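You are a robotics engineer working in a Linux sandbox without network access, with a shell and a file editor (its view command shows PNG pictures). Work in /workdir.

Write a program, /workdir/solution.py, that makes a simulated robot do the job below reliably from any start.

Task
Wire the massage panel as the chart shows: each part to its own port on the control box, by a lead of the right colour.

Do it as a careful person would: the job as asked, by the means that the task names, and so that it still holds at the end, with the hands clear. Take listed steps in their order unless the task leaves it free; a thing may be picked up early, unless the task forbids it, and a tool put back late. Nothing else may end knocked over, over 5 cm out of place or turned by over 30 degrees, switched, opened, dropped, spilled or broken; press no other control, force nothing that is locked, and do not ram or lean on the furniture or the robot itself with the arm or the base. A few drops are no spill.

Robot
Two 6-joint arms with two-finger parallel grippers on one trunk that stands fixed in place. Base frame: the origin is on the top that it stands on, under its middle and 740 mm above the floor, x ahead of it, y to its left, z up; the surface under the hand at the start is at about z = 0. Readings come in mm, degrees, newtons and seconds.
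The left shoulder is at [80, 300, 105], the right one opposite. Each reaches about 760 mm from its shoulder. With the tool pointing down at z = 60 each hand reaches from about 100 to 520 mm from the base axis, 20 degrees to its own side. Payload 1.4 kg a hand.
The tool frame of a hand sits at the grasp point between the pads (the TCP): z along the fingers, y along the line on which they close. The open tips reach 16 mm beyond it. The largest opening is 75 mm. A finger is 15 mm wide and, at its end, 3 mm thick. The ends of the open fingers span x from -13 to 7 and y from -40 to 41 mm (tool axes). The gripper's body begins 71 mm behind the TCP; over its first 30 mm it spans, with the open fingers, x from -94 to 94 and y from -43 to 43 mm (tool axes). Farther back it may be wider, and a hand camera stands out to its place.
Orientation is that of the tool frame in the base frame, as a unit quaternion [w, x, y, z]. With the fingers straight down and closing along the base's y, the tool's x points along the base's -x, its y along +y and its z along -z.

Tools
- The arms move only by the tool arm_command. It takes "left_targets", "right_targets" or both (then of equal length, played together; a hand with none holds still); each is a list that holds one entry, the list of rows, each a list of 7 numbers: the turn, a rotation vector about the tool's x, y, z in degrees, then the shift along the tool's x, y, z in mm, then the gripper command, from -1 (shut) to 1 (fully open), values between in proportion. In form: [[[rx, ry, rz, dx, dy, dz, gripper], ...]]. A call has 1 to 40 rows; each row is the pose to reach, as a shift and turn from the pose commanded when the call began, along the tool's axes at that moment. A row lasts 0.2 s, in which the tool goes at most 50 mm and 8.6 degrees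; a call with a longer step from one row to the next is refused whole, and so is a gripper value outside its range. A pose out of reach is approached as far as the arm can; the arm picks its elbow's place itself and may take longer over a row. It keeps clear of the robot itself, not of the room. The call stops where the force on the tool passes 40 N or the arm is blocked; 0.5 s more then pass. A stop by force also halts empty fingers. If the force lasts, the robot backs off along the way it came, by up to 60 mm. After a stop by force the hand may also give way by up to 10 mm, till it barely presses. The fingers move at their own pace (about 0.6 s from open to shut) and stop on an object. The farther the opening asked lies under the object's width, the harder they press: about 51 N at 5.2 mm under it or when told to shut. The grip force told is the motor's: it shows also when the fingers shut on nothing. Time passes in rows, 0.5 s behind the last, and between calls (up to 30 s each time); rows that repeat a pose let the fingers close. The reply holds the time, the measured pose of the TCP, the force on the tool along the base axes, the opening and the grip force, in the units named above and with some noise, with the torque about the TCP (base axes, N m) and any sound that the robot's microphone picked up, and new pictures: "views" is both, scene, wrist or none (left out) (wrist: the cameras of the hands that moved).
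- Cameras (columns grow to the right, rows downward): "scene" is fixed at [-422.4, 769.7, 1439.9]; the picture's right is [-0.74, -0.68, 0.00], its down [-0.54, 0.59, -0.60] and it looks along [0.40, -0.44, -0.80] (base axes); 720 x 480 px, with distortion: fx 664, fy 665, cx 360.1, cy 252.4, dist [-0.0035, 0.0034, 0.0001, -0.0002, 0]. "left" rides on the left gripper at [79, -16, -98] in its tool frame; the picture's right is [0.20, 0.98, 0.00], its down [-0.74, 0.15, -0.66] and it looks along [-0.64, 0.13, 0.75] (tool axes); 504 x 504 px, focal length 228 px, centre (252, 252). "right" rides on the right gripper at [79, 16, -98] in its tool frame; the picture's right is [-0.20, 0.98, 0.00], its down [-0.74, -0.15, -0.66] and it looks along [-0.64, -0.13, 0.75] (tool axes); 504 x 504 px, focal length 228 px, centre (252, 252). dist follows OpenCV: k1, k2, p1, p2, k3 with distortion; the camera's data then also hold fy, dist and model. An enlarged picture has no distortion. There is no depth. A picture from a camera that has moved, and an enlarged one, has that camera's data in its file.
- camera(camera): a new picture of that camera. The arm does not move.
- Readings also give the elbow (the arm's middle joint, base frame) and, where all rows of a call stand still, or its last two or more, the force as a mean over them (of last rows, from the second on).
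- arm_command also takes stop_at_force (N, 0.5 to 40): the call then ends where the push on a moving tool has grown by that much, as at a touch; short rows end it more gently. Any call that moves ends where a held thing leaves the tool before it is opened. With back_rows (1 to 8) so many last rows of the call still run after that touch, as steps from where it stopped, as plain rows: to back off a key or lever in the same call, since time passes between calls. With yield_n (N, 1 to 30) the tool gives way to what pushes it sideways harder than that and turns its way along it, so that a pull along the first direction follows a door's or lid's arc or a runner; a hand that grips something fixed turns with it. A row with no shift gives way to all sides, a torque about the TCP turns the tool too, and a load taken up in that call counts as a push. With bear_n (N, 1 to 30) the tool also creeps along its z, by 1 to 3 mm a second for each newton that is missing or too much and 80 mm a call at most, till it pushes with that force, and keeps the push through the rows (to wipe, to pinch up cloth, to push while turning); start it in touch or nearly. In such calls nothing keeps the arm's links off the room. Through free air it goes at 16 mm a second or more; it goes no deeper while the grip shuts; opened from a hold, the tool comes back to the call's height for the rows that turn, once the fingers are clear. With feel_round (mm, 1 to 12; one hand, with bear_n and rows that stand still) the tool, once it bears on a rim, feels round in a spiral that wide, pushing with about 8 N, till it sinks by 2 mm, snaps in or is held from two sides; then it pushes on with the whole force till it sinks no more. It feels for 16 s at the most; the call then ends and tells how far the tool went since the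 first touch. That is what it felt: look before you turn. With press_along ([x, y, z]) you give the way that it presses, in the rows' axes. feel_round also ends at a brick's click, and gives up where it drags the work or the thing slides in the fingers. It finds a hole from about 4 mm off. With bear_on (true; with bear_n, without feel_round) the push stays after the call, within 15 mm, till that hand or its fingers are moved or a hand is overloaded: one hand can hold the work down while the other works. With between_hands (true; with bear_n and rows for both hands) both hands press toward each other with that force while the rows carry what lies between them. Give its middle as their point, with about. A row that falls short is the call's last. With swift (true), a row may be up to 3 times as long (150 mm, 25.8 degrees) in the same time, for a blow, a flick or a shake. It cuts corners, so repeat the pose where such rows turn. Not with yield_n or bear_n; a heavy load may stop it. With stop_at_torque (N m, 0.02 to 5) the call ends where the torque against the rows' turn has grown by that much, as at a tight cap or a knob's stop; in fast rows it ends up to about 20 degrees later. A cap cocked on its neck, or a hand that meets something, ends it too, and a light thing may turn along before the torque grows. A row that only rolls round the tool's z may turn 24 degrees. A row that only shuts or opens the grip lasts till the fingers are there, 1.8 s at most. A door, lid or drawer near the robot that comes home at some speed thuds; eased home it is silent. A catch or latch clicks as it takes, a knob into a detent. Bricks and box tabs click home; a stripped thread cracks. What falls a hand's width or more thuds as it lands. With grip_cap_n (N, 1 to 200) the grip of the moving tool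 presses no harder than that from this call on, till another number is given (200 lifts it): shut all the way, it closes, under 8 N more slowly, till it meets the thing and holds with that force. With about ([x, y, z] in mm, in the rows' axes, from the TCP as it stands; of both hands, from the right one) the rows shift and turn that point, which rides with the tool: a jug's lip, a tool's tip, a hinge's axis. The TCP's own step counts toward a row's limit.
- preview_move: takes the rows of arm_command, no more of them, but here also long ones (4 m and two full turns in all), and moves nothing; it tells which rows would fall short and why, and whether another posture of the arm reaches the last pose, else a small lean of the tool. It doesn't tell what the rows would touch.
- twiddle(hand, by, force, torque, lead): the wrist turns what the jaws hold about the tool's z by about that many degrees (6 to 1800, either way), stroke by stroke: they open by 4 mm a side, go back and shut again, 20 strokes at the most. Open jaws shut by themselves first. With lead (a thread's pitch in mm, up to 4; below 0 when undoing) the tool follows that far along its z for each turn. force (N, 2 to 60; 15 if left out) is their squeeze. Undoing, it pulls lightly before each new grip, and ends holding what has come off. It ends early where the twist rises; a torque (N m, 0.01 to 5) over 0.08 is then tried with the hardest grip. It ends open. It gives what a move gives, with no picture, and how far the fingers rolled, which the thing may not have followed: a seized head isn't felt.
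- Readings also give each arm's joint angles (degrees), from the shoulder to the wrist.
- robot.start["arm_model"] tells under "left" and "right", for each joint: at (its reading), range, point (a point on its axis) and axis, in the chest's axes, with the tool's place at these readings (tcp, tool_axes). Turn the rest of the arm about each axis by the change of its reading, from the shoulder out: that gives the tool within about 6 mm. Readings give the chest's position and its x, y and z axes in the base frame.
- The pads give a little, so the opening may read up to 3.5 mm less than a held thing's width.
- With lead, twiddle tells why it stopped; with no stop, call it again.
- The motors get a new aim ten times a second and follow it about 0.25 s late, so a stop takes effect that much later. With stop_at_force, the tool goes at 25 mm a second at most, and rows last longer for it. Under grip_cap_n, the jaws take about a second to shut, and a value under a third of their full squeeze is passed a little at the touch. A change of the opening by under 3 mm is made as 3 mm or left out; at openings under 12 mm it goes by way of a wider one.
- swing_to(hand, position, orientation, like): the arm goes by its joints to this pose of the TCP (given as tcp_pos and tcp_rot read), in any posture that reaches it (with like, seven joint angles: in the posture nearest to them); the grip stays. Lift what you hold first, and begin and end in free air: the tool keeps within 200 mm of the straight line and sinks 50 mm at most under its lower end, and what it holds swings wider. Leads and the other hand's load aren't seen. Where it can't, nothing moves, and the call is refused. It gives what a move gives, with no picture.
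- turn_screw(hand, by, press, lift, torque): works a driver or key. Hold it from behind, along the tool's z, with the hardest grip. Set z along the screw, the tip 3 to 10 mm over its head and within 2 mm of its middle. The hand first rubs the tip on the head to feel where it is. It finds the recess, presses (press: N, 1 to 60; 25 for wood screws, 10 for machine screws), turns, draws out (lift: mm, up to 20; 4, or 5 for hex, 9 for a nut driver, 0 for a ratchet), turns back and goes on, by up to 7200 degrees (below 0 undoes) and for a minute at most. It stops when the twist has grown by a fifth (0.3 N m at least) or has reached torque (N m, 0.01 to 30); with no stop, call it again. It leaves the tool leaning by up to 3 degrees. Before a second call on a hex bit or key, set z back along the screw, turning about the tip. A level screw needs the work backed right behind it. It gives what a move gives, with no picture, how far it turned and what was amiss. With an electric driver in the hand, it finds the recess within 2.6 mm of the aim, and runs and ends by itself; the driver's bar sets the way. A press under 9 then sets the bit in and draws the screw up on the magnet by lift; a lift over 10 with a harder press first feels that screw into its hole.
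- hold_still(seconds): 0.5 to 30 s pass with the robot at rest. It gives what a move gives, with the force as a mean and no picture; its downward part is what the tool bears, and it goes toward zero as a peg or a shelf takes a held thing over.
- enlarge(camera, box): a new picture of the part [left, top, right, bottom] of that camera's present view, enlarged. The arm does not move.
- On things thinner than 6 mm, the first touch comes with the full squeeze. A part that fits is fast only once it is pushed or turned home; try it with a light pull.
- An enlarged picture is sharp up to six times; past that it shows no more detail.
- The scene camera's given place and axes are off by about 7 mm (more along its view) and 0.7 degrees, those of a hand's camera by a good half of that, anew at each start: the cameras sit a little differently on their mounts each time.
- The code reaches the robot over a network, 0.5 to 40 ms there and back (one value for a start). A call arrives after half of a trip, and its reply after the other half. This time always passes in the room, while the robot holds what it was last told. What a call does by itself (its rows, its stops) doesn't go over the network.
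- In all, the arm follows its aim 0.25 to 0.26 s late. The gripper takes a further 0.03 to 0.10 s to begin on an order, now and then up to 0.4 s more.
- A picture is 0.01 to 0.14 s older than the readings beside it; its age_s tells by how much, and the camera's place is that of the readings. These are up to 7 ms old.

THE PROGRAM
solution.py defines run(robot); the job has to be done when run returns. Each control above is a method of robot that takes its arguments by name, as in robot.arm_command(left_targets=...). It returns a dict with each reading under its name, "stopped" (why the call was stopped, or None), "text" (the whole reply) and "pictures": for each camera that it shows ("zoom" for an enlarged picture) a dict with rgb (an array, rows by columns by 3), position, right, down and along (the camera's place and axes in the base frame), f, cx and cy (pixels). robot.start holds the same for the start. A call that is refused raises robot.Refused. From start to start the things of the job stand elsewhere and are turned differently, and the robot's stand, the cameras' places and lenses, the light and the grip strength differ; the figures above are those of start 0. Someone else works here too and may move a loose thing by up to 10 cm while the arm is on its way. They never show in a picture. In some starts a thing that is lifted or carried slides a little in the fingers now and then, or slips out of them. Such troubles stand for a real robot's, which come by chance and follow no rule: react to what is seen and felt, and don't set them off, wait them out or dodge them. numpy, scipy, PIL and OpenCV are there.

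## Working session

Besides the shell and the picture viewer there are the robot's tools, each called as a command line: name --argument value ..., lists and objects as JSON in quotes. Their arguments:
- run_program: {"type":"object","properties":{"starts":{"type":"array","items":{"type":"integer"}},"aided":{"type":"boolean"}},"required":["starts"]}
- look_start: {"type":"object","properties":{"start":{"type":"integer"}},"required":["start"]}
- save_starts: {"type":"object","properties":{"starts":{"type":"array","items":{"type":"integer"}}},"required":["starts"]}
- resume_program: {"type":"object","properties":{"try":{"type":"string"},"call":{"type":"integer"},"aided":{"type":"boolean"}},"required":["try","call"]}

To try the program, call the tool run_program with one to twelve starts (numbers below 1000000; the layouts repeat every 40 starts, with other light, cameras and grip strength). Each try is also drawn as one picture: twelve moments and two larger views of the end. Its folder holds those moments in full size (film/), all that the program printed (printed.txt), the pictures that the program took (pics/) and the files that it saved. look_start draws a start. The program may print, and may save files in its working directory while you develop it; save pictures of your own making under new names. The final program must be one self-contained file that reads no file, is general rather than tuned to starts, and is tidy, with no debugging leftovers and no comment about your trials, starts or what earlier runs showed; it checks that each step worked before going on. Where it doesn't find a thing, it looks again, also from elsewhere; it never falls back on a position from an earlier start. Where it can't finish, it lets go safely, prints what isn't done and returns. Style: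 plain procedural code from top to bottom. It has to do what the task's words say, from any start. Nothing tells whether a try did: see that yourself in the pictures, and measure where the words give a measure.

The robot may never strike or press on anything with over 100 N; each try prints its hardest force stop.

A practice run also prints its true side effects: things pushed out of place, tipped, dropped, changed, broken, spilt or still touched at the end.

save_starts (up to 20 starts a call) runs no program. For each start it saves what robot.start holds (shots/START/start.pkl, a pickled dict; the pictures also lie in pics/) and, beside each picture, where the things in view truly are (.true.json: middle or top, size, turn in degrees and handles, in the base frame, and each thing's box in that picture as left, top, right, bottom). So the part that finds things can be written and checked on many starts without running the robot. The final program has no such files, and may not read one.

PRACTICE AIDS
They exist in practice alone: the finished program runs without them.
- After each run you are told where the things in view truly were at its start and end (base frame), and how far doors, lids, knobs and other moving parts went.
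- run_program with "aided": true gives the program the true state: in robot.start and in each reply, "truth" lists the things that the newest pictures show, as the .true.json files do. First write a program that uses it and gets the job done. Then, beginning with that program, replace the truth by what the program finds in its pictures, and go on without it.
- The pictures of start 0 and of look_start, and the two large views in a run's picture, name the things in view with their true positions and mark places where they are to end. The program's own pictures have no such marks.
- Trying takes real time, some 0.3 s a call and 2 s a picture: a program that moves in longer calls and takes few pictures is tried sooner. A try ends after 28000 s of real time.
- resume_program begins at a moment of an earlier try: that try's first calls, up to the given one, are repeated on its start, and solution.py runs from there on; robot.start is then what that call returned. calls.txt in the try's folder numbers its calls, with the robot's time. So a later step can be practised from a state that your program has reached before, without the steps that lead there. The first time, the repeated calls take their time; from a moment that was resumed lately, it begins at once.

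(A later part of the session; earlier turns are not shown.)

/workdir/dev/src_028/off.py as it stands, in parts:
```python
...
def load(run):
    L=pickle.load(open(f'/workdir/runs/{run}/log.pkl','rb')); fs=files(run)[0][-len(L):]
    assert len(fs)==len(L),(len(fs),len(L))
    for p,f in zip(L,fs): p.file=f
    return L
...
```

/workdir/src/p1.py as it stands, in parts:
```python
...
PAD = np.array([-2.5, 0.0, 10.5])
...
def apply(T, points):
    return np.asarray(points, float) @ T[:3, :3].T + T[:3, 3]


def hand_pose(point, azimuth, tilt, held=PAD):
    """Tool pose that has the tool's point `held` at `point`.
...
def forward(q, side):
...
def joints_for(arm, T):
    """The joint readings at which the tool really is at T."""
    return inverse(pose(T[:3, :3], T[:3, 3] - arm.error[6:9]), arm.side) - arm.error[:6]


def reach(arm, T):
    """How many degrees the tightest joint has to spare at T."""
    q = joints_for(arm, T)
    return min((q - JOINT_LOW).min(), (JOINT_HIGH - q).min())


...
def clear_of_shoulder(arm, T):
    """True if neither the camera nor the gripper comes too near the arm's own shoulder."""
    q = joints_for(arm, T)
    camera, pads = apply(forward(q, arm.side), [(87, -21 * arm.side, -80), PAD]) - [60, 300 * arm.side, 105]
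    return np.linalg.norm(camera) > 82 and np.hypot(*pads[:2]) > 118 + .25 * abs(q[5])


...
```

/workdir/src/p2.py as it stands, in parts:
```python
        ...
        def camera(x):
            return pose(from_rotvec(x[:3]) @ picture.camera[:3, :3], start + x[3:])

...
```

```bash
cd /workdir/src; sed -n 1,330p p4.py
```

```text
# ---------------------------------------------------------------- planning

def spare(job, arm, point, azimuth, tilt, room=8):
    """True if the arm can stand there, and a little higher, with room around the hand."""
    T = hand_pose(point, azimuth, tilt)
    higher = hand_pose(point + 18 * UP, azimuth, tilt)
    return min(reach(arm, T), reach(arm, higher)) > 2 and clearance(job, T) > room


def fingers_fit(T, gap):
    """True if the fingertips, opened to `gap`, come down on neither the panel nor its parts."""
    tips = apply(T, [(x, side * (gap / 2 + y), z) for side in (-1, 1)
                     for x, y, z in ((-8, 3, 16), (5, 3, 16), (-14, 6, 4), (7, 6, 4))])
    return (tips[:, 2] - ground(tips, 1.5)).min() > -4


def plan_pick(job, arm, plug):
    """The handiest grip by which the arm can take a plug, best well behind its middle; or None."""
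    liked, axis = max(-15, plug.pitch - 62), plug_axis(plug.azimuth, plug.pitch)
    options = sorted((2 * abs(swing) + abs(tilt - liked) + 2 * (OPEN_GAP - gap) + 12 * (7 - back),
                      plug.azimuth + swing, tilt, gap, back)
                     for swing, gap in [(swing, OPEN_GAP) for swing in (0, 10, -10, 20, -20)] + [(0, NARROW_GAP)]
                     for tilt in range(-25, 35, 5) for back in (7, 5, 3, 1) if -68 < tilt - plug.pitch < 14)
    for cost, azimuth, tilt, gap, back in options:
        point = plug.centre - back * axis
        if fingers_fit(hand_pose(point, azimuth, tilt), gap) and spare(job, arm, point + 2 * UP, azimuth, tilt):
            return SimpleNamespace(cost=cost, point=point, azimuth=azimuth, tilt=tilt, gap=gap, back=back)
    return None


def view_blocked(job, arm, socket, azimuth):
    """True if a seated plug would stand between the camera and the socket."""
    sight = heading(azimuth + 8 * arm.side)[:2]
    others = [np.subtract(other, socket) for other in job.seated]
    return any(0 < other @ sight < 50 and abs(other @ [sight[1], -sight[0]]) < 11 for other in others)


def plan_insertion(job, arm, socket, liked, tilts=range(17, 42, 4)):
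    """An azimuth close to `liked`, and a tilt, at which the arm can plug into a socket, or None."""
    def cost(azimuth, tilt):
        elbow = joints_for(arm, hand_pose(point, azimuth, tilt))[2]
        return (abs(azimuth - liked) + 3 * abs(tilt - tilts[0]) + 3 * max(62 - elbow, 0)
                + 45 * view_blocked(job, arm, socket, azimuth))

    point = at_height(socket, SOCKET_TOP + 16)
    options = sorted((cost(azimuth, tilt), azimuth, tilt) for azimuth in liked + np.arange(-170, 180, 10)
                     for tilt in tilts)
    return next((SimpleNamespace(cost=cost, azimuth=azimuth, tilt=tilt) for cost, azimuth, tilt in options
                 if spare(job, arm, point, azimuth, tilt, 15)), None)


def plan_wall(job, arm, tilt, near, azimuth, anchor=None):
    """A place on a motor's side, and the way toward it, at which to stand a plug upright; or None.

    It should be close to `near`, take little turning from `azimuth`, and lie within the lead's
    reach of its seated end, if it has one.
    """
    options = []
    for motor in MOTORS:
        plugged = any(span(motor, socket) < 1 for socket in job.seated)
        for inward in range(0, 360, 15):
            point = motor - MOTOR_RADIUS * heading(inward)
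            cost = span(point, near) + .5 * abs(twist(arm, point, inward) - twist(arm, point, azimuth)) + 150 * plugged
            if anchor is None:
                options.append((cost, point, inward))
            elif span(point, anchor) < 190:
                options.append((cost + .5 * abs(wrap(inward - azimuth_of(point[:2] - anchor))), point, inward))
    return next(((point, inward) for _, point, inward in sorted(options, key=lambda option: option[0])
                 if spare(job, arm, point + 6 * heading(inward) + 12 * UP, inward, tilt)
                 and spare(job, arm, point - 28 * heading(inward) + 10 * UP, inward, max(tilt, 30))), None)


def plan_second_end(job, plug, anchor, socket):
    """Which arm brings the free end of a lead from `anchor` to the socket, and how; or None."""
    plans = []
    for arm in job.arms:
        grip = plan_pick(job, arm, plug)
        fitting = grip and plan_insertion(job, arm, socket, azimuth_of(np.subtract(socket, anchor)))
        wall = fitting and plan_wall(job, arm, fitting.tilt, socket, grip.azimuth, anchor)
        if wall:
            plans.append(SimpleNamespace(arm=arm, wall=wall, azimuth=fitting.azimuth, tilt=fitting.tilt,
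                                         cost=.5 * fitting.cost + grip.cost + .3 * span(wall[0], socket)))
    return min(plans, key=lambda plan: plan.cost, default=None)


def crosses_lead(job, start, end):
    """True if the way between two places, seen from above, cuts a lead that is in at both ends."""
    def left_of(a, b, point):
        return wrap(azimuth_of(np.subtract(point, a)) - azimuth_of(np.subtract(b, a))) > 0

    return any(left_of(start, end, a) != left_of(start, end, b) and left_of(a, b, start) != left_of(a, b, end)
               for _, a, b in WIRING.values() if a in job.seated and b in job.seated)


def plan_first_end(job, arm, lead):
    """To which side of the box the arm lays a lead out, and how it plugs it into its port; or None."""
    plans = []
    for side in (-1, 1):
        spot = at_height((-10, lead.port[1] + 215 * side), 15)
        free_end = SimpleNamespace(centre=spot + 10 * UP, azimuth=90 * side, pitch=40)
        then = plan_second_end(job, free_end, lead.port, lead.socket)
        fitting = then and plan_insertion(job, arm, lead.port, -90 * side)
        if fitting:
            cost = (fitting.cost + then.cost + .3 * span(spot, lead.socket) + max(span(spot, base_of(arm)) - 640, 0)
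                    + 150 * crosses_lead(job, spot[:2], lead.port))
            plans.append(SimpleNamespace(arm=arm, azimuth=fitting.azimuth, tilt=fitting.tilt, cost=cost, spot=spot))
    return min(plans, key=lambda plan: plan.cost, default=None)


# ---------------------------------------------------------------- looking for plugs

def look_at(job, place, distance, azimuth=None, least_tilt=-20):
    """Bring the nearest arm's camera over a place, as steeply as it may; return that arm, or None."""
    arm = min(job.arms, key=lambda arm: span(base_of(arm), place))
    if azimuth is None:
        azimuth = azimuth_of(base_of(arm) - place)
    for swing in (0, 30, -30, 60, -60, 90, -90):
        for tilt in range(least_tilt, 45, 5):
            goal = viewing(arm, place, distance, azimuth + swing, tilt)
            if reach(arm, hand_pose(*goal)) > 2 and clearance(job, hand_pose(*goal)) > 15:
                take_turn(job, arm)
                if abs(reading(arm, "finger_gap") - OPEN_GAP) > 4:
                    set_gap(arm, OPEN_GAP)
                travel(arm, goal)
                return arm
    return None


def look_for(job, colour, place, radius, pitches, azimuth=None):
    """The loose plugs of a colour around a place, except those that have fooled the hand three times."""
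    arm = look_at(job, place, 280, azimuth)
    if not arm:
        return []
    plugs = find_plugs(job, arm, take_picture(arm, place, 210 / radius), colour, place, radius, pitches)
    return [plug for plug in plugs if sum(span(plug.centre, missed) < 10 for missed in job.missed) < 3
            and all(np.linalg.norm(np.cross(unit(plug.centre - plug.eye), at_height(socket, 52) - plug.eye)) > 18
                    for socket in job.seated)]


def find_loose_lead(job, lead, plans):
    """Search the table for a plug of the lead's colour; return it with the plan of an arm that can take it."""
    best = min(plans, key=lambda plan: plan.cost)
    side = USUAL_SIDE.get(lead.colour) or (np.sign(best.spot[1]) if faces_panel(best.arm) else best.arm.side)
    rows = [(-170, 145), (-170, 290)] if lead.colour == "yellow" else [(-170, 290), (-170, 145)]
    rows += [(-50, 320), (80, 300), (-40, 130), (80, 120)]
    aside = 55 * heading(140 * lead.searches) * (lead.searches > 0)
    places = [apply(job.room, (x, y * way, 6)) + aside for x, y in rows for way in (side, -side)]
    for place in lead.lost_at[-1:] + places:
        options = []
        for plug in look_for(job, lead.colour, at_height(place, 6), 150, (0, 20)):
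            for plan in plans:
                grip = plan_pick(job, plan.arm, plug)
                if grip and all(span(plug.centre, spot) > 90 for spot in job.abandoned):
                    options.append((plan.cost + grip.cost + .5 * abs(plug.centre[1]) - 100 * plug.fit, plug, plan))
        if options:
            return min(options, key=lambda option: option[0])[1:]
    lead.searches += 1
    raise RuntimeError(f"no {lead.colour} lead is in reach")


def check_pitch(job, plug):
    """From above, a flat plug can pass for a steep one; a look from its side tells which it is."""
    azimuth = min(plug.azimuth + 90, plug.azimuth - 90, key=lambda azimuth: heading(azimuth)[0])
    arm = plug.pitch > 12 and look_at(job, plug.centre, 200, azimuth, 20)
    if not arm:
        return plug
    again = find_again(arm, take_picture(arm, plug.centre, 3), plug)
    note(' side',plug,again)
    return again if again.fit > .65 else plug


def find_free_end(job, lead, anchor):
    """Look for the plug at the other end of a seated one: where it was laid, then all around.

    Beside the panel, where other grey leads may lie, it has to point away from the seated end.
    """
    outward = azimuth_of(lead.spot[:2] - anchor)
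    views = [(place, None) for place in lead.lost_at[-1:]]
    views += [(lead.spot, outward + swing) for swing in np.sign(wrap(180 - outward)) * np.array([50, 0, -40])]
    views += [(anchor + 130 * heading(outward + swing)[:2], None) for swing in (0, 50, -50, 110, -110, 180)]
    for place, azimuth in views:
        plugs = look_for(job, lead.colour, at_height(place, 15), 100, (5, 25, 50), azimuth)
        for plug in sorted(plugs, key=lambda plug: span(plug.centre, place) - 200 * plug.fit):
            askew = abs(wrap(plug.azimuth - azimuth_of(plug.centre[:2] - anchor)))
            if (plug.fit > .68 and span(plug.centre, anchor) < 265
                    and (askew < 50 or ground(plug.centre, 22) or lead.colour != "grey")):
                return check_pitch(job, plug)
    return None


def look_at_panel(job, distance, azimuth=None):
    arm = look_at(job, SOCKET_TOP * UP, distance, azimuth)
    if not arm:
        raise RuntimeError("the panel is out of sight")
    return take_picture(arm)


def follow_panel(job):
    """If the panel has shifted since the first look, move the frame with it. Returns a picture of it."""
    for _ in range(3):
        picture = look_at_panel(job, 300, 180)
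        (x, y, angle), fit = find_panel_shift(picture)
        seen = pose(turn(2, angle), (x, y, 0))
        if job.first_seen is None:
            job.first_seen = seen
        back = job.first_seen @ invert(seen)
        note('panel',-back[:2,3],-azimuth_of(back[:3,0]),fit)
        if fit < .4 or np.linalg.norm(apply(back, MOTORS) - MOTORS, axis=1).max() < 2.5:
            break
        job.room = back @ job.room
        for arm in job.arms:
            arm.error[6:9] += apply(back, base_of(arm)) - base_of(arm)
            arm.error[0] += azimuth_of(back[:3, 0])
    return picture


def check_panel(job):
    """Follow the panel, and forget the seated plugs whose sockets show empty from two sides."""
    def showing_empty(sockets, picture):
        holes = find_holes(picture, (0, 0), (280, 360))
        return [socket for socket in sockets if any(span(socket, hole) < 7 for hole in holes)]

    suspects = showing_empty(job.seated, follow_panel(job))
    if suspects:
        note('suspects',suspects)
        for socket in showing_empty(suspects, look_at_panel(job, 350)):
            del job.seated[socket]


# ---------------------------------------------------------------- handling a plug

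def pick(job, arm, sighted):
    """Look at the plug from close by, take it by its body and lift it a little."""
    take_turn(job, arm)
    job.missed.append(sighted.centre)
    plug, height = sighted, SAFE_HEIGHT
    grip = plan_pick(job, arm, plug)
    for _ in range(3):
        travel(arm, (grip.point - 10 * heading(grip.azimuth) + 40 * UP, grip.azimuth, grip.tilt), height)
        before, plug = plug, find_again(arm, take_picture(arm, plug.centre, 2.5), sighted)
        grip, height = plan_pick(job, arm, plug), 0
        note('pick',plug,grip)
        if plug.fit < GOOD_FIT or not grip:
            raise RuntimeError("the plug can't be taken where it was seen")
        if span(before.centre, plug.centre) < 8 and abs(wrap(before.azimuth - plug.azimuth)) < 15:
            break
    point, azimuth, tilt = grip.point, grip.azimuth, grip.tilt
    if abs(reading(arm, "finger_gap") - grip.gap) > 3:
        set_gap(arm, grip.gap)
    glide(arm, (point + 25 * UP, azimuth, tilt))
    settle(arm, hand_pose(point + 13 * UP, azimuth, tilt))
    move(arm, hand_pose(point - 2.5 * UP, azimuth, tilt), step=3, stop_at_force=26)
    point = at_height(point, stance(arm)[0][2] + 1.2)
    note('  probe',stance(arm)[0]-grip.point,reading(arm,'wrist_force'))
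    move(arm, hand_pose(point, azimuth, tilt))
    squeeze(arm)
    note('  gap',reading(arm,'finger_gap'),reading(arm,'finger_force'))
    for roll in (22, -22):
        if reading(arm, "finger_gap") > 13.5:
            # Gripped corner to corner: come again with the hand rolled, so that the plug turns flat.
            set_gap(arm, 24)
            R = from_rotvec(roll * plug_axis(azimuth, plug.pitch)) @ hand_pose(point, azimuth, tilt)[:3, :3]
            move(arm, pose(R, point + 2 * UP - R @ PAD), step=3)
            squeeze(arm)
            note('  rolled gap',roll,reading(arm,'finger_gap'),reading(arm,'finger_force'))
    if not holding(arm):
        raise RuntimeError("the fingers missed the plug")
    arm.held = held_plug(plug.colour, 90 - plug.pitch + tilt, grip.back)
    glide(arm, (point + 40 * UP - 15 * heading(azimuth), azimuth, tilt), step=15)
    measure_plug(arm)
    job.missed.pop()


def carry(arm, goal, landing):
    """Lift a whole lead, land its far end, and draw it out from there to `goal`.

    The lead goes round the panel's front where there is room, and else high over it.
    """
    here, azimuth, _ = stance(arm)
    above = landing + 65 * heading(goal[1])
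    crossing = here[1] * above[1] < 0
    route = [(at_height((here[0], np.sign(here[1]) * max(abs(here[1]), 200)), CARRY_HEIGHT), azimuth, 15)]
    if abs(here[1]) < 100 or (crossing and faces_panel(arm)):
        route = [(at_height(here, CARRY_HEIGHT), azimuth, 15), (at_height(here, CROSSING_HEIGHT), goal[1], 15),
                 (at_height(landing, CROSSING_HEIGHT), goal[1], 15)]
    elif crossing:
        route += [(at_height((-200, 170 * np.sign(y)), CARRY_HEIGHT), goal[1], 15) for y in (here[1], above[1])]
    glide(arm, (here + 40 * UP, azimuth, 15), *route, (at_height(above, CARRY_HEIGHT), goal[1], 15), step=25)
    peek(arm,above)
    arc = [(at_height(goal[0] + share * (above - goal[0]), height), *goal[1:])
           for share, height in ((.95, 215), (.55, 200), (.25, 160), (.03, 112))]
    glide(arm, *arc, goal, step=16)
    peek(arm,above)


def swing_over(arm, goal, anchor):
    """Take a lead's free end to a stance, as high over the other leads as its length allows."""
    start, route = stance(arm), []
    for share in np.linspace(0, 1, 8):
        point, azimuth, tilt = between(arm, start, goal, share)
        dome = 50 + np.sqrt(max(205 ** 2 - span(point, anchor) ** 2, 0))
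        height = min(dome, SAFE_HEIGHT, point[2] + 1.2 * span(start[0], goal[0]))
        route.append((at_height(point, max(point[2], height)), azimuth, tilt))
    glide(arm, *route, goal, step=22)


def before_wall(arm, plan, height):
    """The stance in which the held plug's pin points at the wall, `height` above its top."""
    point, azimuth = plan.wall
    tilt = max(plan.tilt, min(arm.held.angle - 60, 30))
    return stance_for(point - 7 * heading(azimuth) + height * UP, azimuth, tilt, arm.held.tip)


def stand_upright(arm, plan):
    """Push the pin against a motor's side under a light grip, rising as the plug swings upright.

    `plan.beyond` keeps how much farther off than it looks that wall has turned out to be.
    """
    def sine(angle):
        return np.sin(np.radians(angle))

    def lean_on_wall(lean, tilt):
        ahead = plan.beyond - 1 - length * sine(lean)
        height = length * sine(90 - lean) - 9 - .275 * lean
        forget_aim(arm)
        move(arm, hand_pose(point + ahead * inward + height * UP, azimuth, tilt), step=3)
        note('  push',lean,plan.beyond,(stance(arm)[0]-point)@inward-ahead,stance(arm)[0][2]-point[2]-height,reading(arm,'wrist_force'),reading(arm,'finger_force'))
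        return stance(arm)[0]

    def learn(lean):
```

```bash
cd /workdir/src; sed -n 331,600p p4.py; cat dbg.py; cat final.py; cat ev.py
```

```text
        plan.beyond += np.clip(.9 * ((pads - point) @ inward + 1 + length * sine(lean) - plan.beyond), -4, 5)

    measure_plug(arm)
    point, azimuth = plan.wall
    inward, length = heading(azimuth), arm.held.ahead + nose(arm.held.colour) - 2
    start = before_wall(arm, plan, -15)
    glide(arm, before_wall(arm, plan, 15), step=15)
    settle(arm, hand_pose(*start), 2)
    squeeze(arm, 3)
    for lean, tilt in zip((40, 27, 15), np.linspace(start[2], plan.tilt, 3)):
        if arm.held.angle - start[2] > lean - 8 or lean < 20:
            lean_on_wall(lean, tilt)
    motor = point + MOTOR_RADIUS * inward
    point = point + ((find_ring(take_picture(arm, motor, 3.6), motor) - motor) @ inward - 2.2) * inward
    for lean in (6, 2, 2, 2):
        pads = lean_on_wall(lean, plan.tilt)
        seen = see_held_plug(arm, plan.tilt + lean, at_wall=True)
        if seen.fit < 1.65 or seen.angle < plan.tilt + 6 or plan.beyond > 10:
            break
        learn(seen.angle - plan.tilt)
    squeeze(arm)
    move(arm, *(hand_pose(pads - 16 * inward + lift * UP, azimuth, plan.tilt) for lift in (0, 38)), step=10)
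    arm.held = held_plug(arm.held.colour, plan.tilt + lean, arm.held.ahead)
    measure_plug(arm)
    learn(arm.held.angle - plan.tilt)


def push_home(arm, tilt):
    """Push along the plug till it clicks, then ease off."""
    start, along = stance(arm)[0], held_axis(tilt).tolist()
    for force in (27, 30, 30):
        send_rows(arm, [[0] * 6] * 8, bear_n=force, press_along=along)
        note('  feel',stance(arm)[0]-start,reading(arm,'wrist_force'),arm.clicked)
        if arm.clicked or start[2] - stance(arm)[0][2] > PINS[arm.held.colour][0] + 8:
            break
    send_rows(arm, [[0] * 6] * 3, bear_n=3, press_along=along)
    note('  eased',stance(arm)[0]-start,reading(arm,'wrist_force'))
    forget_aim(arm)
    return arm.clicked


def insert(arm, socket, azimuth, tilt):
    """Set the pin down by the socket, hop it into the hole as the camera shows, and push it home."""
    def tip_at(point):
        return hand_pose(point, azimuth, tilt, arm.held.tip)

    aim, arm.clicked = socket - 7.5 * heading(azimuth) - 4.5 * UP, False
    settle(arm, tip_at(aim + 16 * UP), 1.5, 10)
    for hop in range(7):
        move(arm, tip_at(aim + 11 * UP - 5 * heading(azimuth + 30)), tip_at(aim + 8 * UP), tip_at(aim), step=2.5)
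        picture = take_picture(arm, socket, 3.6)
        tip = apply(picture.tool, arm.held.tip)
        miss = find_ring(picture, socket) - on_level(picture, project(picture, tip), SOCKET_TOP)
        note('  hop',hop,'aim',aim-socket,'tip',tip-socket,'miss',miss[:2],reading(arm,'wrist_force'))
        if hop == 0:
            floor = tip[2]
            aim[2] = floor - 4.5
        elif floor - tip[2] > 1.2 or np.linalg.norm(miss) < .6 + .15 * hop:
            return push_home(arm, tilt)
        if np.linalg.norm(miss) > 22:
            break
        move(arm, tip_at(aim + 11 * UP), step=4)
        aim += miss * (.8 if hop else 1)
    return False


def let_go(arm):
    """Open the fingers and draw them straight up along the lead."""
    set_gap(arm, 23)
    arm.held = None
    rise(arm, 40, 12)
    rise(arm, max(SAFE_HEIGHT - stance(arm)[0][2], 0), 20)


def plug_in(job, plan, socket, anchor=None):
    """Stand the held plug upright and seat it. A lead with no seated end is laid out on the way."""
    arm, place, plan.beyond = plan.arm, at_height(socket, SOCKET_TOP), 0.0
    for _ in range(6):
        tilts = arm.held.angle + np.array([2, 4, 0, 6])
        fitting = arm.held.angle < plan.tilt + 11 and plan_insertion(job, arm, socket, plan.azimuth, tilts)
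        note(' fitting',fitting)
        if not fitting:
            if arm.held.angle < plan.tilt + 4:
                break
            if anchor:
                swing_over(arm, before_wall(arm, plan, 38), anchor)
            else:
                travel(arm, before_wall(arm, plan, 38), LOW_HEIGHT, 22)
            stand_upright(arm, plan)
            continue
        above = place + 45 * UP - 7.5 * heading(fitting.azimuth)
        goal = stance_for(above, fitting.azimuth, fitting.tilt, arm.held.tip)
        if span(stance(arm)[0], place) < 25:
            travel(arm, goal, 0, 10)
        elif anchor:
            swing_over(arm, goal, anchor)
        else:
            carry(arm, goal, place + 1.15 * (plan.spot - place))
        measure_plug(arm)
        if abs(arm.held.angle + 2 - fitting.tilt) > 7:
            continue
        if insert(arm, place, fitting.azimuth, fitting.tilt):
            job.seated[socket] = SimpleNamespace(arm=arm, stance=stance(arm), held=arm.held)
            let_go(arm)
            peek(arm,place)
            return
        rise(arm, place[2] + 70 - stance(arm)[0][2], 6)
        arm.held.fit = 0.0
        measure_plug(arm)
    raise RuntimeError("the plug did not go in")


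def lay_down(job, arm, lead):
    """Put the held plug flat on the table: out from its seated end, or where the lead was taken."""
    anchor = next((end for end in (lead.port, lead.socket) if end in job.seated), None)
    if anchor:
        place, azimuth = lead.spot, azimuth_of(lead.spot[:2] - anchor)
    else:
        place, azimuth = lead.home.get(arm.name, (apply(job.room, (-170, 240 * arm.side, 0)), 180))
    tilt = next((tilt for tilt in range(int(max(-15, arm.held.angle - 90)), 30, 3)
                 if spare(job, arm, at_height(place, 20), azimuth, tilt)), 15)
    lean, length = np.radians(arm.held.angle - tilt), np.linalg.norm(arm.held.tip - PAD)
    flat = at_height(place, ground(place, 30) + 9)
    goal = flat + length * ((1 - np.sin(lean)) * heading(azimuth) + max(np.cos(lean), 0) * UP), azimuth, tilt
    if anchor:
        swing_over(arm, goal, anchor)
    else:
        carry(arm, goal, place - 250 * heading(azimuth))
    lead.lost_at.append(place)
    if lean < np.radians(70):
        squeeze(arm, 3)
        glide(arm, ((goal[0] + flat) / 2, azimuth, tilt), (flat, azimuth, tilt), step=4)
    let_go(arm)


def unplug(job, lead, socket):
    """Take a seated plug as it was let go, pull it out, and put the lead back on the table."""
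    arm, (point, azimuth, tilt) = job.seated[socket].arm, job.seated[socket].stance
    take_turn(job, arm)
    set_gap(arm, NARROW_GAP + 3)
    travel(arm, (point + 35 * UP, azimuth, tilt), step=22)
    settle(arm, hand_pose(point + 3 * UP, azimuth, tilt))
    squeeze(arm)
    if not holding(arm):
        raise RuntimeError("the fingers missed the seated plug")
    arm.held = job.seated.pop(socket).held
    rise(arm, 45, 4)
    lay_down(job, arm, lead)


# ---------------------------------------------------------------- the job

def first_end(job, lead):
    """Plug a lead from the table into its port, with its other end laid out beside the box."""
    plans = [plan for plan in (plan_first_end(job, arm, lead) for arm in job.arms) if plan]
    note('plans',[(p.arm.name,p) for p in plans])
    if not plans:
        raise RuntimeError("the port is out of reach")
    plug, plan = find_loose_lead(job, lead, plans)
    if not ground(plug.centre, 22):
        lead.home[plan.arm.name] = plug.centre, plug.azimuth
    pick(job, plan.arm, plug)
    plan.wall = plan_wall(job, plan.arm, plan.tilt, *stance(plan.arm)[:2])
    note('wall',plan.wall)
    if not plan.wall:
        raise RuntimeError("there is no place to stand the plug upright")
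    lead.spot, lead.tries, lead.lost_at = plan.spot, 0, []
    plug_in(job, plan, lead.port)


def second_end(job, lead, anchor):
    """Plug in the free end of a lead whose other end is in the socket `anchor`.

    Where that end can't be had after a second look, or has given trouble five times, the lead
    comes out again, to be laid out anew.
    """
    socket = lead.socket if anchor == lead.port else lead.port
    lead.tries += 1
    plug = lead.tries <= 5 and find_free_end(job, lead, anchor)
    plan = plug and plan_second_end(job, plug, anchor, socket)
    note('free',plug,plan and plan.arm.name,plan)
    if FORCE(lead): plan=None; lead.tries=2
    if plan:
        pick(job, plan.arm, plug)
        plug_in(job, plan, socket, anchor)
    elif lead.tries == 1:
        lead.lost_at += [plug.centre] if plug else []
        raise RuntimeError("the free end can't be had")
    else:
        unplug(job, lead, anchor)
    check_panel(job)


def recover(job, lead):
    """After a setback, put down what is held, bring the hand up empty, and look the panel over."""
    for attempt in range(3):
        arm = job.busy
        try:
            if attempt == 0 and arm.held and reading(arm, "finger_gap") > 1.5:
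                squeeze(arm)
                lay_down(job, arm, lead)
            else:
                if arm.held or arm.grip < -.9:
                    lead.lost_at.append(stance(arm)[0])
                let_go(arm)
            return check_panel(job)
        except (RuntimeError, arm.robot.Refused) as trouble:
            print(f"{lead.name}: {trouble}.")
            note('TROUBLE',trouble)
    raise RuntimeError("the arm can't get clear")


def connect(job, lead):
    """Work on a lead till both its ends are seated, or the attempts are used up."""
    lead.searches = 0
    for _ in range(14):
        seated = [end for end in (lead.port, lead.socket) if end in job.seated]
        if len(seated) == 2 or lead.searches == 3:
            return
        checkpoint(job,lead.name,len(seated))
        try:
            if seated:
                second_end(job, lead, seated[0])
            else:
                first_end(job, lead)
        except (RuntimeError, job.busy.robot.Refused) as trouble:
            print(f"{lead.name}: {trouble}.")
            note('TROUBLE',trouble)
            peek(job.busy,stance(job.busy)[0])
            recover(job, lead)


def unwired(job):
    return [lead for lead in job.leads if lead.port not in job.seated or lead.socket not in job.seated]


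def wire(job):
    for _ in range(2):
        for lead in unwired(job):
            job.abandoned = [other.spot for other in unwired(job) if other is not lead and other.port in job.seated]
            connect(job, lead)
    park(job.busy)


def run(robot):
    arms = [new_arm(robot, name) for name in ("left", "right")]
    leads = [SimpleNamespace(name=name, colour=colour, port=port, socket=socket,
                             spot=None, home={}, lost_at=[], tries=0, searches=0)
             for name, (colour, port, socket) in WIRING.items()]
    job = SimpleNamespace(arms=arms, busy=arms[1], leads=leads, seated={}, missed=[], abandoned=[],
                          room=np.eye(4), first_seen=None)
    try:
        if not find_panel(job):
            raise RuntimeError("the panel was not found")
        job.arms = [arm for arm in arms if calibrate(job, arm)]
        if not job.arms:
            raise RuntimeError("neither hand could be located against the panel")
        follow_panel(job)
        wire(job)
    except (RuntimeError, robot.Refused) as trouble:
        print(f"Stopped: {trouble}.")
        set_gap(job.busy, OPEN_GAP)
    left = [lead.name for lead in unwired(job)]
    print(f"Not wired: {', '.join(left)}." if left else "All seven parts are wired.")


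# ---- development only
import pickle, sys, copy
np.set_printoptions(precision=1, suppress=True, linewidth=170, legacy='1.25')
LOG=[]; TRUTH=[None]; CALLS=[0]; ROBOT=[None]
class Spy:
    def __init__(s,r): s.r=r; s.start=r.start; s.Refused=r.Refused; ROBOT[0]=s
    def __getattr__(s,n):
        f=getattr(s.r,n)
        def g(**k):
            o=f(**k); CALLS[0]+=1
            if o.get('pictures'): TRUTH[0]=o.get('truth')
            if o.get('stopped'): note('STOP',o['stopped'])
            if 'out of reach' in o['text']: note('  short',[l[55:] for l in o['text'].split('\n') if 'out of reach' in l],sys._getframe(4).f_code.co_name)
            if 'heard' in o['text'] and 'feel_round' not in k: note([l for l in o['text'].split('\n') if 'heard' in l])
            return o
        return g
NOTES=open('notes.txt','w')
def fmt(a):
    if isinstance(a,SimpleNamespace): return '{'+' '.join(f'{k}={fmt(v)}' for k,v in vars(a).items() if k not in('picture','arm','colour','tip','eye'))+'}'
    if isinstance(a,(list,tuple)): return '['+' '.join(fmt(v) for v in a)+']'
    if isinstance(a,np.ndarray): return '('+' '.join('%.1f'%v for v in a.ravel())+')'
    if isinstance(a,(float,np.floating)): return '%.2f'%a if abs(a)<1.5 else '%.1f'%a
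    return str(a)
TROUBLES=[0]
class Enough(Exception): pass
def note(*a):
    print(CALLS[0],*map(fmt,a),file=NOTES,flush=True); TROUBLES[0]+=a[0]=='TROUBLE' if isinstance(a[0],str) else 0
_tp=take_picture
def take_picture(arm,*a,**k):
    p=_tp(arm,*a,**k); q=SimpleNamespace(**{x:y for x,y in vars(p).items() if x!='rgb'})
    q.truth=[t for t in TRUTH[0] or [] if 'plug' in t['name']]; q.error=arm.error.copy(); q.arm=arm.name; q.mount=arm.mount; q.table=arm.table; q.call=CALLS[0]; q.gap=reading(arm,'finger_gap')
    q.tag=sys._getframe(1).f_code.co_name; q.by=sys._getframe(2).f_code.co_name; LOG.append(q); pickle.dump(LOG,open('log.pkl','wb'))
    return p
_sh=fit_held_plug
def fit_held_plug(arm,picture,colour,angle,*a):
    h=_sh(arm,picture,colour,angle,*a); c=h.tip-nose(colour)*held_axis(h.angle); LOG[-1].held=(colour,angle,c,h.angle); LOG[-1].args=a; LOG[-1].by=sys._getframe(2).f_code.co_name; pickle.dump(LOG,open('log.pkl','wb'))
    C=np.mean([a.error[6:9] for a in JOB[0].arms],0)*[1,1,0]; P=apply(picture.tool,c)
    t=[t for t in LOG[-1].truth if np.linalg.norm(t['centre']+C-P)<25]
    note('  held',h,'tilt %.1f'%np.degrees(np.arccos(-(picture.tool[:3,:3]@held_axis(h.angle))[2])),[x.get('tilt') for x in t]); return h
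_fp=find_plugs
def find_plugs(job,arm,picture,colour,middle,radius,pitch):
    o=_fp(job,arm,picture,colour,middle,radius,pitch); LOG[-1].found=(colour,middle,radius,pitch,o); pickle.dump(LOG,open('log.pkl','wb')); note(' look',arm.name,middle,o); return o
_fa=find_again
def find_again(arm,picture,earlier):
    o=_fa(arm,picture,earlier); LOG[-1].found=(earlier.colour,earlier,0,0,[o]); pickle.dump(LOG,open('log.pkl','wb')); return o
JOB=[None]; PEEK=[]
def peek(arm,P):
    if not PEEKING: return
    if not PEEK: PEEK.append(ROBOT[0].camera(camera='scene')['pictures']['scene'])
    s=PEEK[0]; d=np.array([0,P[1]*.6,110])-arm.error[6:9]-s['position']; z=d@s['along']; u=s['cx']+s['f']*(d@s['right'])/z; v=s['cy']+s['f']*(d@s['down'])/z; h=260*s['f']/z
    ROBOT[0].enlarge(camera='scene',box=[int(max(0,u-h*1.3)),int(max(0,v-h)),int(min(720,u+h*1.3)),int(min(480,v+h))]); SCENES.append(CALLS[0]); pickle.dump(SCENES,open('scenes.pkl','wb'))
SCENES=[]
FORCED=[]
def FORCE(lead):
    if lead.name in UNPLUG and lead.name not in FORCED: FORCED.append(lead.name); note('FORCED UNPLUG'); return True
def checkpoint(job,*name):
    JOB[0]=job; note('=====',*name,'t',job.busy.reply['t'])
    every=list({id(a):a for a in job.arms+[job.busy]}.values())
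    for a in every: a.robot=None; a.reply={k:v for k,v in a.reply.items() if k not in('pictures','truth')}; a.lens=dict(a.lens)
    pickle.dump(job,open(f'job{CALLS[0]}.pkl','wb'))
    for a in every: a.robot=ROBOT[0]
    if TROUBLES[0]>=LIMIT: raise Enough
_run=run
def run(robot):
    try: run2(robot)
    except Enough: print('enough')
def run2(robot):
    robot=Spy(robot)
    if not RESUME: return _run(robot)
    job=pickle.load(open(f'/workdir/runs/{RESUME[0]}/job{RESUME[1]}.pkl','rb')); CALLS[0]=RESUME[1]
    for a in job.arms+[job.busy]: a.robot=robot
    wire(job); print([l.name for l in unwired(job)])
import re
s=''.join(open(f'/workdir/src/p{i}.py').read() for i in (1,2,3,4))
s='\n'.join(l for l in s.split('\n') if not re.match(r'\s*(note\(|peek\(|checkpoint\(|if FORCE\()',l))
s=re.sub(r'\n+# -----','\n\n\n# -----',s).rstrip()+'\n'
open('/workdir/solution.py','w').write(s); compile(s,'solution.py','exec'); print(len(s.split('\n')),'lines; longest',max(map(len,s.split('\n'))))
exec(open('/workdir/src/off.py').read())
R=pickle.load(open('/workdir/dev/body.pkl','rb')); bad=[]
for k,(x,why) in R.items():
    if 'body' in why:
        side=1 if k[0]=='left' else -1; arm=SimpleNamespace(side=side,error=np.zeros(15)); T=hand_pose((x,300*side+k[1],k[4]),k[2],k[3])
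        if clear_of_shoulder(arm,T) and reach(arm,T)>2: bad.append((k[1:],int(x)))
print(len(bad),bad[:12])
S=[]; note=lambda *a:S.append(a[2]); D=[]; ims=[]
for run in sys.argv[1:]:
    L=load(run); off=[]
    for i,p in enumerate(L):
        if p.tag=='stand_upright':
            px(p); P=apply(p.tool,PAD); m=min(MOTORS,key=lambda m:span(m,P)); w=unit((m-P)*[1,1,0]); r=find_ring(p,m)-m; q=find_motor(p,m)-m
            D.append((r@w if r.any() else np.nan,q@w,(q-r)@np.cross(UP,w) if r.any() else np.nan,S[-1]))
            if not r.any() or abs((q-r)@w)>1.5: print(run[4:],p.call,np.round(D[-1],1),end=' | ')
        if hasattr(p,'held') and i+1<len(L) and L[i+1].tag=='insert':
            px(p); col,_,c,a=p.held; h=held_plug(col,a,(c-PAD)@held_axis(a)); y=find_pin_offset(None,p,h); off.append('%s%.1f'%(p.arm[0],y))
            if abs(y)>1.2 and len(ims)<20:
                im=bgr(p); u,v=project(p,apply(p.tool,h.tip+[0,y,0])); draw(im,p,col,apply(p.tool,c+[0,y,0]),p.tool[:3,:3]@held_axis(a)); im=cv2.getRectSubPix(im,(130,130),(u,v+30)); cv2.putText(im,f'{run[9:]} {p.call} {y:.1f}',(2,12),0,.4,(0,255,255),1); ims.append(im)
    print('\n',run,' '.join(off))
D=np.array(D); print('rim-ring along',np.nanmedian(D[:,1]-D[:,0]),np.nanstd(D[:,1]-D[:,0]),'across',np.nanstd(D[:,2]),'score',np.percentile(D[:,3],[0,5,50]))
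while len(ims)%10: ims.append(0*ims[0])
cv2.imwrite('/workdir/pics/m.png',np.vstack([np.hstack(ims[i:i+10]) for i in range(0,len(ims),10)]))
```

```bash
cd /workdir/src; cat off.py; cat prev2.py; cat prev.py; cat n.sh tr.sh; cat w.py; cat lay2.py; cat > /tmp/a.py <<'E'
exec(open('/workdir/src/off.py').read())
R=pickle.load(open('/workdir/dev/body.pkl','rb'))
import collections
print(len(R), collections.Counter(w[1][:50] for w in R.values()).most_common(5))
for k,(x,why) in R.items():
    if 'body' in why:
        side=1 if k[0]=='left' else -1; arm=SimpleNamespace(side=side,error=np.zeros(15)); T=hand_pose((x,300*side+k[1],k[4]),k[2],k[3])
        if clear_of_shoulder(arm,T) and reach(arm,T)>2:
            q=joints_for(arm,T); print(k,int(x),np.round(q), 'r',round(np.hypot(x-60,k[1])))
E
python3 /tmp/a.py
```

```text
import sys,glob,pickle,os
sys.path.insert(0,'/workdir/dev')
from mont import mont
for _f in ('p1','p2','p3','p4'):
    if os.path.exists(f'/workdir/src/{_f}.py'): exec(compile(open(f'/workdir/src/{_f}.py').read(),_f,'exec'))
def note(*a): pass
np.set_printoptions(precision=2, suppress=True, linewidth=170)
def files(run):
    import json
    fs=sorted((f for f in glob.glob(f'/workdir/runs/{run}/pics/*.png') if '/000_' not in f),key=lambda f:int(f.split('/')[-1].split('_')[0]))
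    scene=[f for f in fs if 'scene' in f or cv2.imread(f).shape[:2]!=(504,504)]
    return [f for f in fs if f not in scene],[f for f in scene if 'zoom' in f]
def load(run):
    L=pickle.load(open(f'/workdir/runs/{run}/log.pkl','rb')); fs=files(run)[0][-len(L):]
    assert len(fs)==len(L),(len(fs),len(L))
    for p,f in zip(L,fs): p.file=f
    return L
def px(p):
    p.rgb=cv2.imread(p.file)[...,::-1].astype('f4'); return p
def bgr(p): return np.ascontiguousarray((255*(px(p).rgb[...,::-1]/255)**.8).astype('u1'))
def fake(p): return SimpleNamespace(name=p.arm,reply={p.arm+'_finger_gap':p.gap},table=getattr(p,'table',None),mount=p.mount,error=p.error)
def draw(im,p,colour,c,axis,col=(0,255,0)):
    n=unit(np.cross(axis,c-p.camera[:3,3])); r=PINS[colour][1]; t=nose(colour)
    h=[(t,r*.6),(t-2,r),(12,r),(12,6),(-12,6),(-12,3.6),(-20,2.5)]
    P=[c+s*axis+u*n for s,u in h]+[c+s*axis-u*n for s,u in h[::-1]]
    cv2.polylines(im,[(project(p,np.array(P))*16).astype('i4')],True,col,1,cv2.LINE_AA,4)
exec(open('/workdir/src/off.py').read())
from scipy.optimize import differential_evolution as de
R=pickle.load(open('/workdir/dev/body.pkl','rb'))
K=[k for k in R if 'body' in R[k][1] and k[4]<100 and k[3]<=0]; side=np.array([1 if k[0]=='left' else -1 for k in K])
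T=np.array([hand_pose((R[k][0]+2.5,k[1],k[4]),k[2],k[3]) for k in K])
def cam(p,T,side): return np.einsum('nij,nj->ni',T[:,:3,:3],np.c_[0*side+p[0],-side*p[1],0*side+p[2]])+T[:,:3,3]
def dist(p,T,side):
    c=cam(p,T,side); a=np.linalg.norm(c-[p[3],0,p[4]],axis=1)-p[5]
    w=np.einsum('nij,j->ni',T[:,:3,:3],[p[6],0,p[7]])+T[:,:3,3]
    return np.minimum(a,np.linalg.norm(w-[p[8],0,p[9]],axis=1)-p[10])
s=de(lambda p:np.abs(dist(p,T,side)).mean(),[(60,110),(0,30),(-130,-80),(30,100),(30,160),(30,120),(-120,30),(-260,-40),(30,100),(0,200),(30,160)],seed=1,maxiter=300,tol=1e-4); d=dist(s.x,T,side); print(s.x.round(1),np.percentile(d,[0,5,25,50,75,95,100]).round(1))
c=cam(s.x,T,side); a=np.linalg.norm(c-[s.x[3],0,s.x[4]],axis=1)-s.x[5]
for k,v,b in sorted(zip(K,d,a),key=lambda a:-a[1])[:8]: print(k,R[k][0],round(v,1),round(b),end='; ')
print(); print('second sphere active',[(k[1:],int(R[k][0])) for k,v,b in zip(K,d,a) if b>v+8][::4])
exec(open('/workdir/src/off.py').read())
import re
O=pickle.load(open('/workdir/runs/029_start8/prev.pkl','rb')); xs=np.arange(270,100,-5); R={}
print(O[24*5+3][5][:420])
for name,dy,az,t,z,txt in O:
    m=re.search(r'row (\d+): ([^;]*);',txt); R[name,dy,az,t,z]=(xs[int(m[1])-1],m[2]) if m else (100,'')
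import collections; print(collections.Counter(v[1] for v in R.values()))
for z in (6,46):
  for t in (-25,-15,0,15):
    if z==6 or t==-15: print('z',z,'tilt',t,' | '.join(' '.join('%3d%s'%(R['left',dy,az,t,z][0],'' if 'body' in R['left',dy,az,t,z][1] else '*') for az in (140,160,180,200,220)) for dy in (-80,-40,0,40,80)))
pickle.dump(R,open('/workdir/dev/body.pkl','wb'))
#!/bin/bash
# n.sh RUN [from to]: short notes
awk -v a=${2:-0} -v b=${3:-99999} '$1>=a && $1<=b' /workdir/runs/$1/notes.txt | grep -v ' ring \| push \| plans \| probe \| fitting \|held {' | sed 's/centre=//g; s/azimuth/az/g; s/the \(left\|right\) tool//; s/stopped in row//' | cut -c1-200
#!/bin/bash
# tr.sh RUN PATTERN N: the N notes before each such trouble
grep -v ' ring \| plans \| probe \| panel \| look ' /workdir/runs/$1/notes.txt | grep -B$3 "TROUBLE.*$2" | sed 's/centre=//g; s/azimuth/az/g; s/the \(left\|right\) tool//; s/stopped in row//; s/held {angle=/H{/; s/ahead=/a/; s/ fit=/ f/g; s/\.0 / /g' | cut -c1-${4:-150}
exec(open('/workdir/src/off.py').read())
# w.py cols size RUN:call,call ...
cols,size=map(int,sys.argv[1:3]); ims=[]
def circ(im,p,c,r):
    P=np.array([c+r*heading(a) for a in range(0,360,10)])
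    if apply(invert(p.camera),P)[:,2].min()>20: cv2.polylines(im,[(project(p,P)*16).clip(-1e5,1e5).astype('i4')],True,(255,0,255),1,cv2.LINE_AA,4)
for spec in sys.argv[3:]:
    run,calls=spec.split(':'); run=glob.glob(f'/workdir/runs/{run}')[0].split('/')[-1]
    calls=[c for x in calls.split(',') for c in (range(int(x.split('-')[0]),int(x.split('-')[-1])+1))]
    for p in load(run):
        if p.call not in calls: continue
        im=bgr(p)
        if hasattr(p,'held'): draw(im,p,p.held[0],apply(p.tool,p.held[2]),p.tool[:3,:3]@held_axis(p.held[3]))
        if hasattr(p,'found'):
            for q in p.found[4]: draw(im,p,p.found[0],q.centre,plug_axis(q.azimuth,q.pitch))
        for m in MOTORS: circ(im,p,m,MOTOR_RADIUS)
        for s in SOCKETS: circ(im,p,s,7.7)
        im=cv2.resize(im,(size,size),interpolation=cv2.INTER_AREA); cv2.putText(im,f'{run[9:]} {p.call} {p.by[:8]}',(4,16),0,.5,(0,255,255),1); ims.append(im)
while len(ims)%cols: ims.append(0*ims[0])
cv2.imwrite('/workdir/pics/m.png',np.vstack([np.hstack(ims[i:i+cols]) for i in range(0,len(ims),cols)]))
exec(open('/workdir/src/lay.py').read().split("if __name__")[0])
for s in range(30):
    try: c,leads=layout(s)
    except Exception as e: print(s,'?',e); continue
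    job=fakejob(c); row=[]
    for col,ends in leads:
        best=[min([g.cost for g in (plan_pick(job,a,e) for e in ends) if g],default=None) for a in job.arms]
        row.append(col[:3]+':'+'/'.join('-' if b is None else '%d'%b for b in best))
    print(s,c,' '.join(row))
380 [("the arm would meet the robot's body", 310), ('', 35), ('joint 4 at its end (1 is at the shoulder)', 35)]
('left', -120, 140, 15, 6) 215 [-38. -18. 144.  39.  -1.   2.] r 196
('left', -120, 180, -25, 46) 110 [-36.  -4. 134.  71. -15. -34.] r 130
('left', -120, 180, -15, 46) 110 [-41. -14. 137.  68. -10. -40.] r 130
('left', -120, 180, 15, 6) 125 [-64. -31. 151.  54.  13. -63.] r 136
('left', -120, 200, -25, 6) 115 [-27.  -5. 145.  58. -18. -44.] r 132
('left', -120, 200, -25, 46) 120 [-26.  -9. 138.  69. -18. -43.] r 134
('left', -120, 200, -15, 6) 115 [-34. -15. 147.  57. -12. -53.] r 132
('left', -120, 200, -15, 46) 120 [-33. -18. 139.  68. -12. -52.] r 134
('left', -120, 200, 0, 6) 130 [-44. -23. 148.  55.   0. -64.] r 139
('left', -120, 200, 15, 6) 140 [-59. -27. 149.  55.  15. -78.] r 144
('left', -120, 220, -25, 6) 125 [-18. -11. 150.  56. -21. -55.] r 136
('left', -120, 220, -25, 46) 125 [-18. -17. 143.  68. -21. -55.] r 136
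('left', -120, 220, -15, 6) 135 [-25. -18. 149.  55. -14. -64.] r 142
('left', -120, 220, -15, 46) 125 [-26. -25. 143.  67. -14. -66.] r 136
('left', -120, 220, 0, 6) 140 [-40. -25. 149.  56.   0. -80.] r 144
('left', -120, 220, 0, 46) 130 [-43. -30. 142.  68.   0. -83.] r 139
('left', -120, 220, 15, 6) 150 [-55. -23. 147.  58.  15. -95.] r 150
('left', -80, 140, 15, 6) 235 [-24. -19. 145.  39.  -4.  15.] r 192
('left', -80, 160, 15, 6) 230 [-25. -20. 146.  40.   1.  -5.] r 188
('left', -40, 140, 15, 6) 235 [-12. -22. 147.  42.  -7.  27.] r 180
('left', -40, 160, 15, 6) 250 [-12. -18. 145.  39.  -2.   8.] r 194
('left', -40, 180, 15, 6) 225 [-14. -25. 149.  42.   4. -14.] r 170
('left', 0, 160, 15, 6) 250 [  1. -19. 145.  40.  -5.  20.] r 190
('left', 0, 180, 15, 6) 255 [  0. -18. 145.  39.   0.   0.] r 195
('left', 0, 200, 15, 6) 210 [ -1. -31. 151.  45.   5. -20.] r 150
('left', 40, 180, 15, 6) 250 [ 12. -18. 145.  39.  -3.  12.] r 194
('left', 40, 200, 15, 6) 240 [ 12. -21. 146.  40.   2.  -7.] r 184
('left', 40, 220, 15, 6) 190 [ 16. -35. 153.  48.   6. -23.] r 136
('left', 80, 180, 15, 6) 225 [ 27. -21. 146.  41.  -7.  26.] r 183
('left', 80, 200, 15, 6) 240 [ 24. -18. 144.  39.  -1.   4.] r 197
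('left', 80, 220, 15, 6) 210 [ 28. -25. 149.  42.   3. -12.] r 170
('left', 120, 140, -25, 6) 125 [ 18. -11. 150.  56.  21.  55.] r 136
('left', 120, 140, -25, 46) 125 [ 18. -17. 143.  68.  21.  55.] r 136
('left', 120, 140, -15, 6) 130 [ 26. -19. 150.  55.  14.  65.] r 139
('left', 120, 140, -15, 46) 125 [ 26. -25. 143.  67.  14.  66.] r 136
('left', 120, 140, 0, 6) 140 [ 40. -25. 149.  56.   0.  80.] r 144
('left', 120, 140, 15, 6) 145 [ 57. -24. 147.  59. -15.  97.] r 147
('left', 120, 160, -25, 6) 110 [ 28.  -6. 145.  58.  18.  45.] r 130
('left', 120, 160, -25, 46) 120 [ 26.  -9. 138.  69.  18.  43.] r 134
('left', 120, 160, -15, 6) 115 [ 34. -15. 147.  57.  12.  53.] r 132
('left', 120, 160, -15, 46) 120 [ 33. -18. 139.  68.  12.  52.] r 134
('left', 120, 160, 0, 6) 125 [ 45. -24. 149.  56.   0.  65.] r 136
('left', 120, 160, 15, 6) 140 [ 59. -27. 149.  55. -15.  78.] r 144
('left', 120, 180, -25, 46) 105 [ 37.  -5. 135.  71.  15.  35.] r 128
('left', 120, 200, 15, 6) 210 [ 39. -19. 145.  40.  -5.  19.] r 192
('left', 120, 220, 15, 6) 210 [ 39. -19. 145.  39.   0.  -1.] r 192
('left', -60, 180, 15, 6) 170 [-30. -38. 154.  51.   7. -29.] r 125
('left', 60, 180, 15, 6) 245 [ 19. -18. 144.  39.  -5.  18.] r 194
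('right', -120, 160, 15, 6) 210 [-39. -19. 145.  40.   5. -19.] r 192
('right', -120, 200, 0, 6) 125 [-45. -24. 149.  56.   0. -65.] r 136
('right', -120, 220, -15, 46) 125 [-26. -25. 143.  67. -14. -66.] r 136
('right', 40, 180, 15, 6) 225 [ 14. -25. 149.  42.  -4.  14.] r 170
('right', 80, 220, 15, 6) 235 [ 24. -19. 145.  39.   4. -15.] r 192
('right', 120, 140, 0, 46) 130 [ 43. -30. 142.  68.   0.  83.] r 139
('right', 120, 160, 0, 6) 130 [ 44. -23. 148.  55.   0.  64.] r 139
('right', 120, 180, -15, 46) 110 [ 41. -14. 137.  68.  10.  40.] r 130
```

```bash
cd /workdir/src; cat lay.py; cat > /tmp/a.py <<'E'
exec(open('/workdir/src/off.py').read())
R=pickle.load(open('/workdir/dev/body.pkl','rb'))
D=[]
for k,(x,why) in R.items():
    if 'body' in why:
        side=1 if k[0]=='left' else -1; arm=SimpleNamespace(side=side,error=np.zeros(15)); T=hand_pose((x,300*side+k[1],k[4]),k[2],k[3])
        q=joints_for(arm,T); camera, pads = apply(forward(q, arm.side), [(87, -21 * arm.side, -80), PAD]) - [60, 300 * arm.side, 105]
        D.append((k[3],k[4],np.linalg.norm(camera),np.hypot(*camera[:2]),camera[2],np.hypot(*pads[:2]),q[5],reach(arm,T)))
D=np.array(D); D=D[D[:,7]>0]
import matplotlib; matplotlib.use('Agg'); import matplotlib.pyplot as P
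f,a=P.subplots(1,2,figsize=(11,5)); a[0].scatter(D[:,3],D[:,4],c=D[:,0]); a[1].scatter(D[:,2],D[:,5],c=D[:,0]); f.savefig('/workdir/pics/m.png',dpi=70)
E
python3 /tmp/a.py
```

```text
exec(open('/workdir/src/off.py').read())
import json,re
def layout(s):
    T={}
    for f in glob.glob(f'/workdir/shots/{s}/pics/*.true.json'):
        d=json.load(open(f)); d=d if isinstance(d,list) else d.get('things',d)
        for t in d:
            c=t.get('centre') or t.get('middle')
            if 'plug' in t['name'] or 'lead' in t['name']: T[(t['name'].split()[0],t['name'].split()[1],c[0],c[1])]=t
    L=[k for k in T if k[1]=='lead']; g=[k for k in L if k[0]=='grey' and k[2] in(356,391)]
    ref=[k for k in g if any(abs(abs(k[3]-j[3])-440)<2 for j in g)] or g
    cy={253:33,288:68,218:-3,606:386}[[int(k[3]) for k in g if int(k[3]) in(253,288,218,606)][0]]; cx=416 if cy in(68,-3) else 381
    P=[k for k in T if k[1]=='plug']; out=[]
    for l in L:
        ps=[p for p in P if p[0]==l[0] and abs(span(p[2:],l[2:])-144)<4]
        best=None
        for p in ps:
            q=2*np.array(l[2:])-p[2:]
            e=min([span(q,r[2:]) for r in P if r[0]==l[0]]+[6])
            if best is None or e<best[0]: best=(e,np.array(p[2:],float),q)
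        if best: out.append((l[0],[SimpleNamespace(centre=np.r_[a-[cx,cy],6],azimuth=azimuth_of(a-b)%360,pitch=0) for a,b in(best[1:],best[:0:-1])]))
    return (cx,cy),out
def fakejob(c):
    arms=[SimpleNamespace(name=n,side=s,error=np.r_[np.zeros(6),-c[0],-c[1],np.zeros(7)]) for n,s in(('left',1),('right',-1))]
    return SimpleNamespace(arms=[a for a in arms if span(base_of(a),(0,0))<600],seated={},room=np.eye(4))
if __name__=='__main__':
    import time
    for c in ((381,33),(416,68),(416,-3),(381,386)):
        job=fakejob(c); print('PANEL',c)
        for name,(col,port,sock) in WIRING.items():
            t0=time.time(); lead=SimpleNamespace(port=port,socket=sock); P=[p for p in (plan_first_end(job,a,lead) for a in job.arms) if p]
            W=[plan_wall(job,w.arm,w.tilt,np.array([-180,260*w.arm.side,40]),180) for w in P]; print('      ',[(w[0][:2].round().tolist(),w[1]) for w in W]); job.seated[port]=1; p=min(P,key=lambda p:p.cost); q=plan_second_end(job,SimpleNamespace(centre=p.spot+10*UP,azimuth=90*np.sign(p.spot[1]),pitch=40),port,sock); job.seated[sock]=1
            print('  ',name,[(w.arm.name[0],int(w.spot[1]),w.azimuth,w.tilt,int(w.cost)) for w in P],'then',q.arm.name[0],q.wall[0][:2].round(),q.wall[1],round(q.azimuth),q.tilt,'%.1fs'%(time.time()-t0))Traceback (most recent call last):
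  File "/tmp/a.py", line 10, in <module>
    import matplotlib; matplotlib.use('Agg'); import matplotlib.pyplot as P
    ^^^^^^^^^^^^^^^^^
ModuleNotFoundError: No module named 'matplotlib'
```

```bash
cd /workdir/src; sed -i '/^import matplotlib/,$d' /tmp/a.py; cat >> /tmp/a.py <<'E'
im=np.full((400,1000,3),255,'u1'); col={-25:(255,0,0),-15:(0,160,0),0:(0,0,255),15:(0,0,0)}
for d in D:
    cv2.circle(im,(int(50+d[3]*3),int(200-d[4]*3)),3,col[d[0]],-1)
    cv2.circle(im,(int(550+d[2]*3),int(399-(d[5]-80)*3)),3,col[d[0]],-1)
for r in (60,80,100): cv2.circle(im,(50,200),r*3,(150,150,150),1); cv2.line(im,(550+r*3,0),(550+r*3,400),(150,150,150))
for r in (100,120,140,160): cv2.line(im,(550,399-(r-80)*3),(999,399-(r-80)*3),(150,150,150))
cv2.imwrite('/workdir/pics/m.png',im)
E
python3 /tmp/a.py
```

```text
(no output)
```

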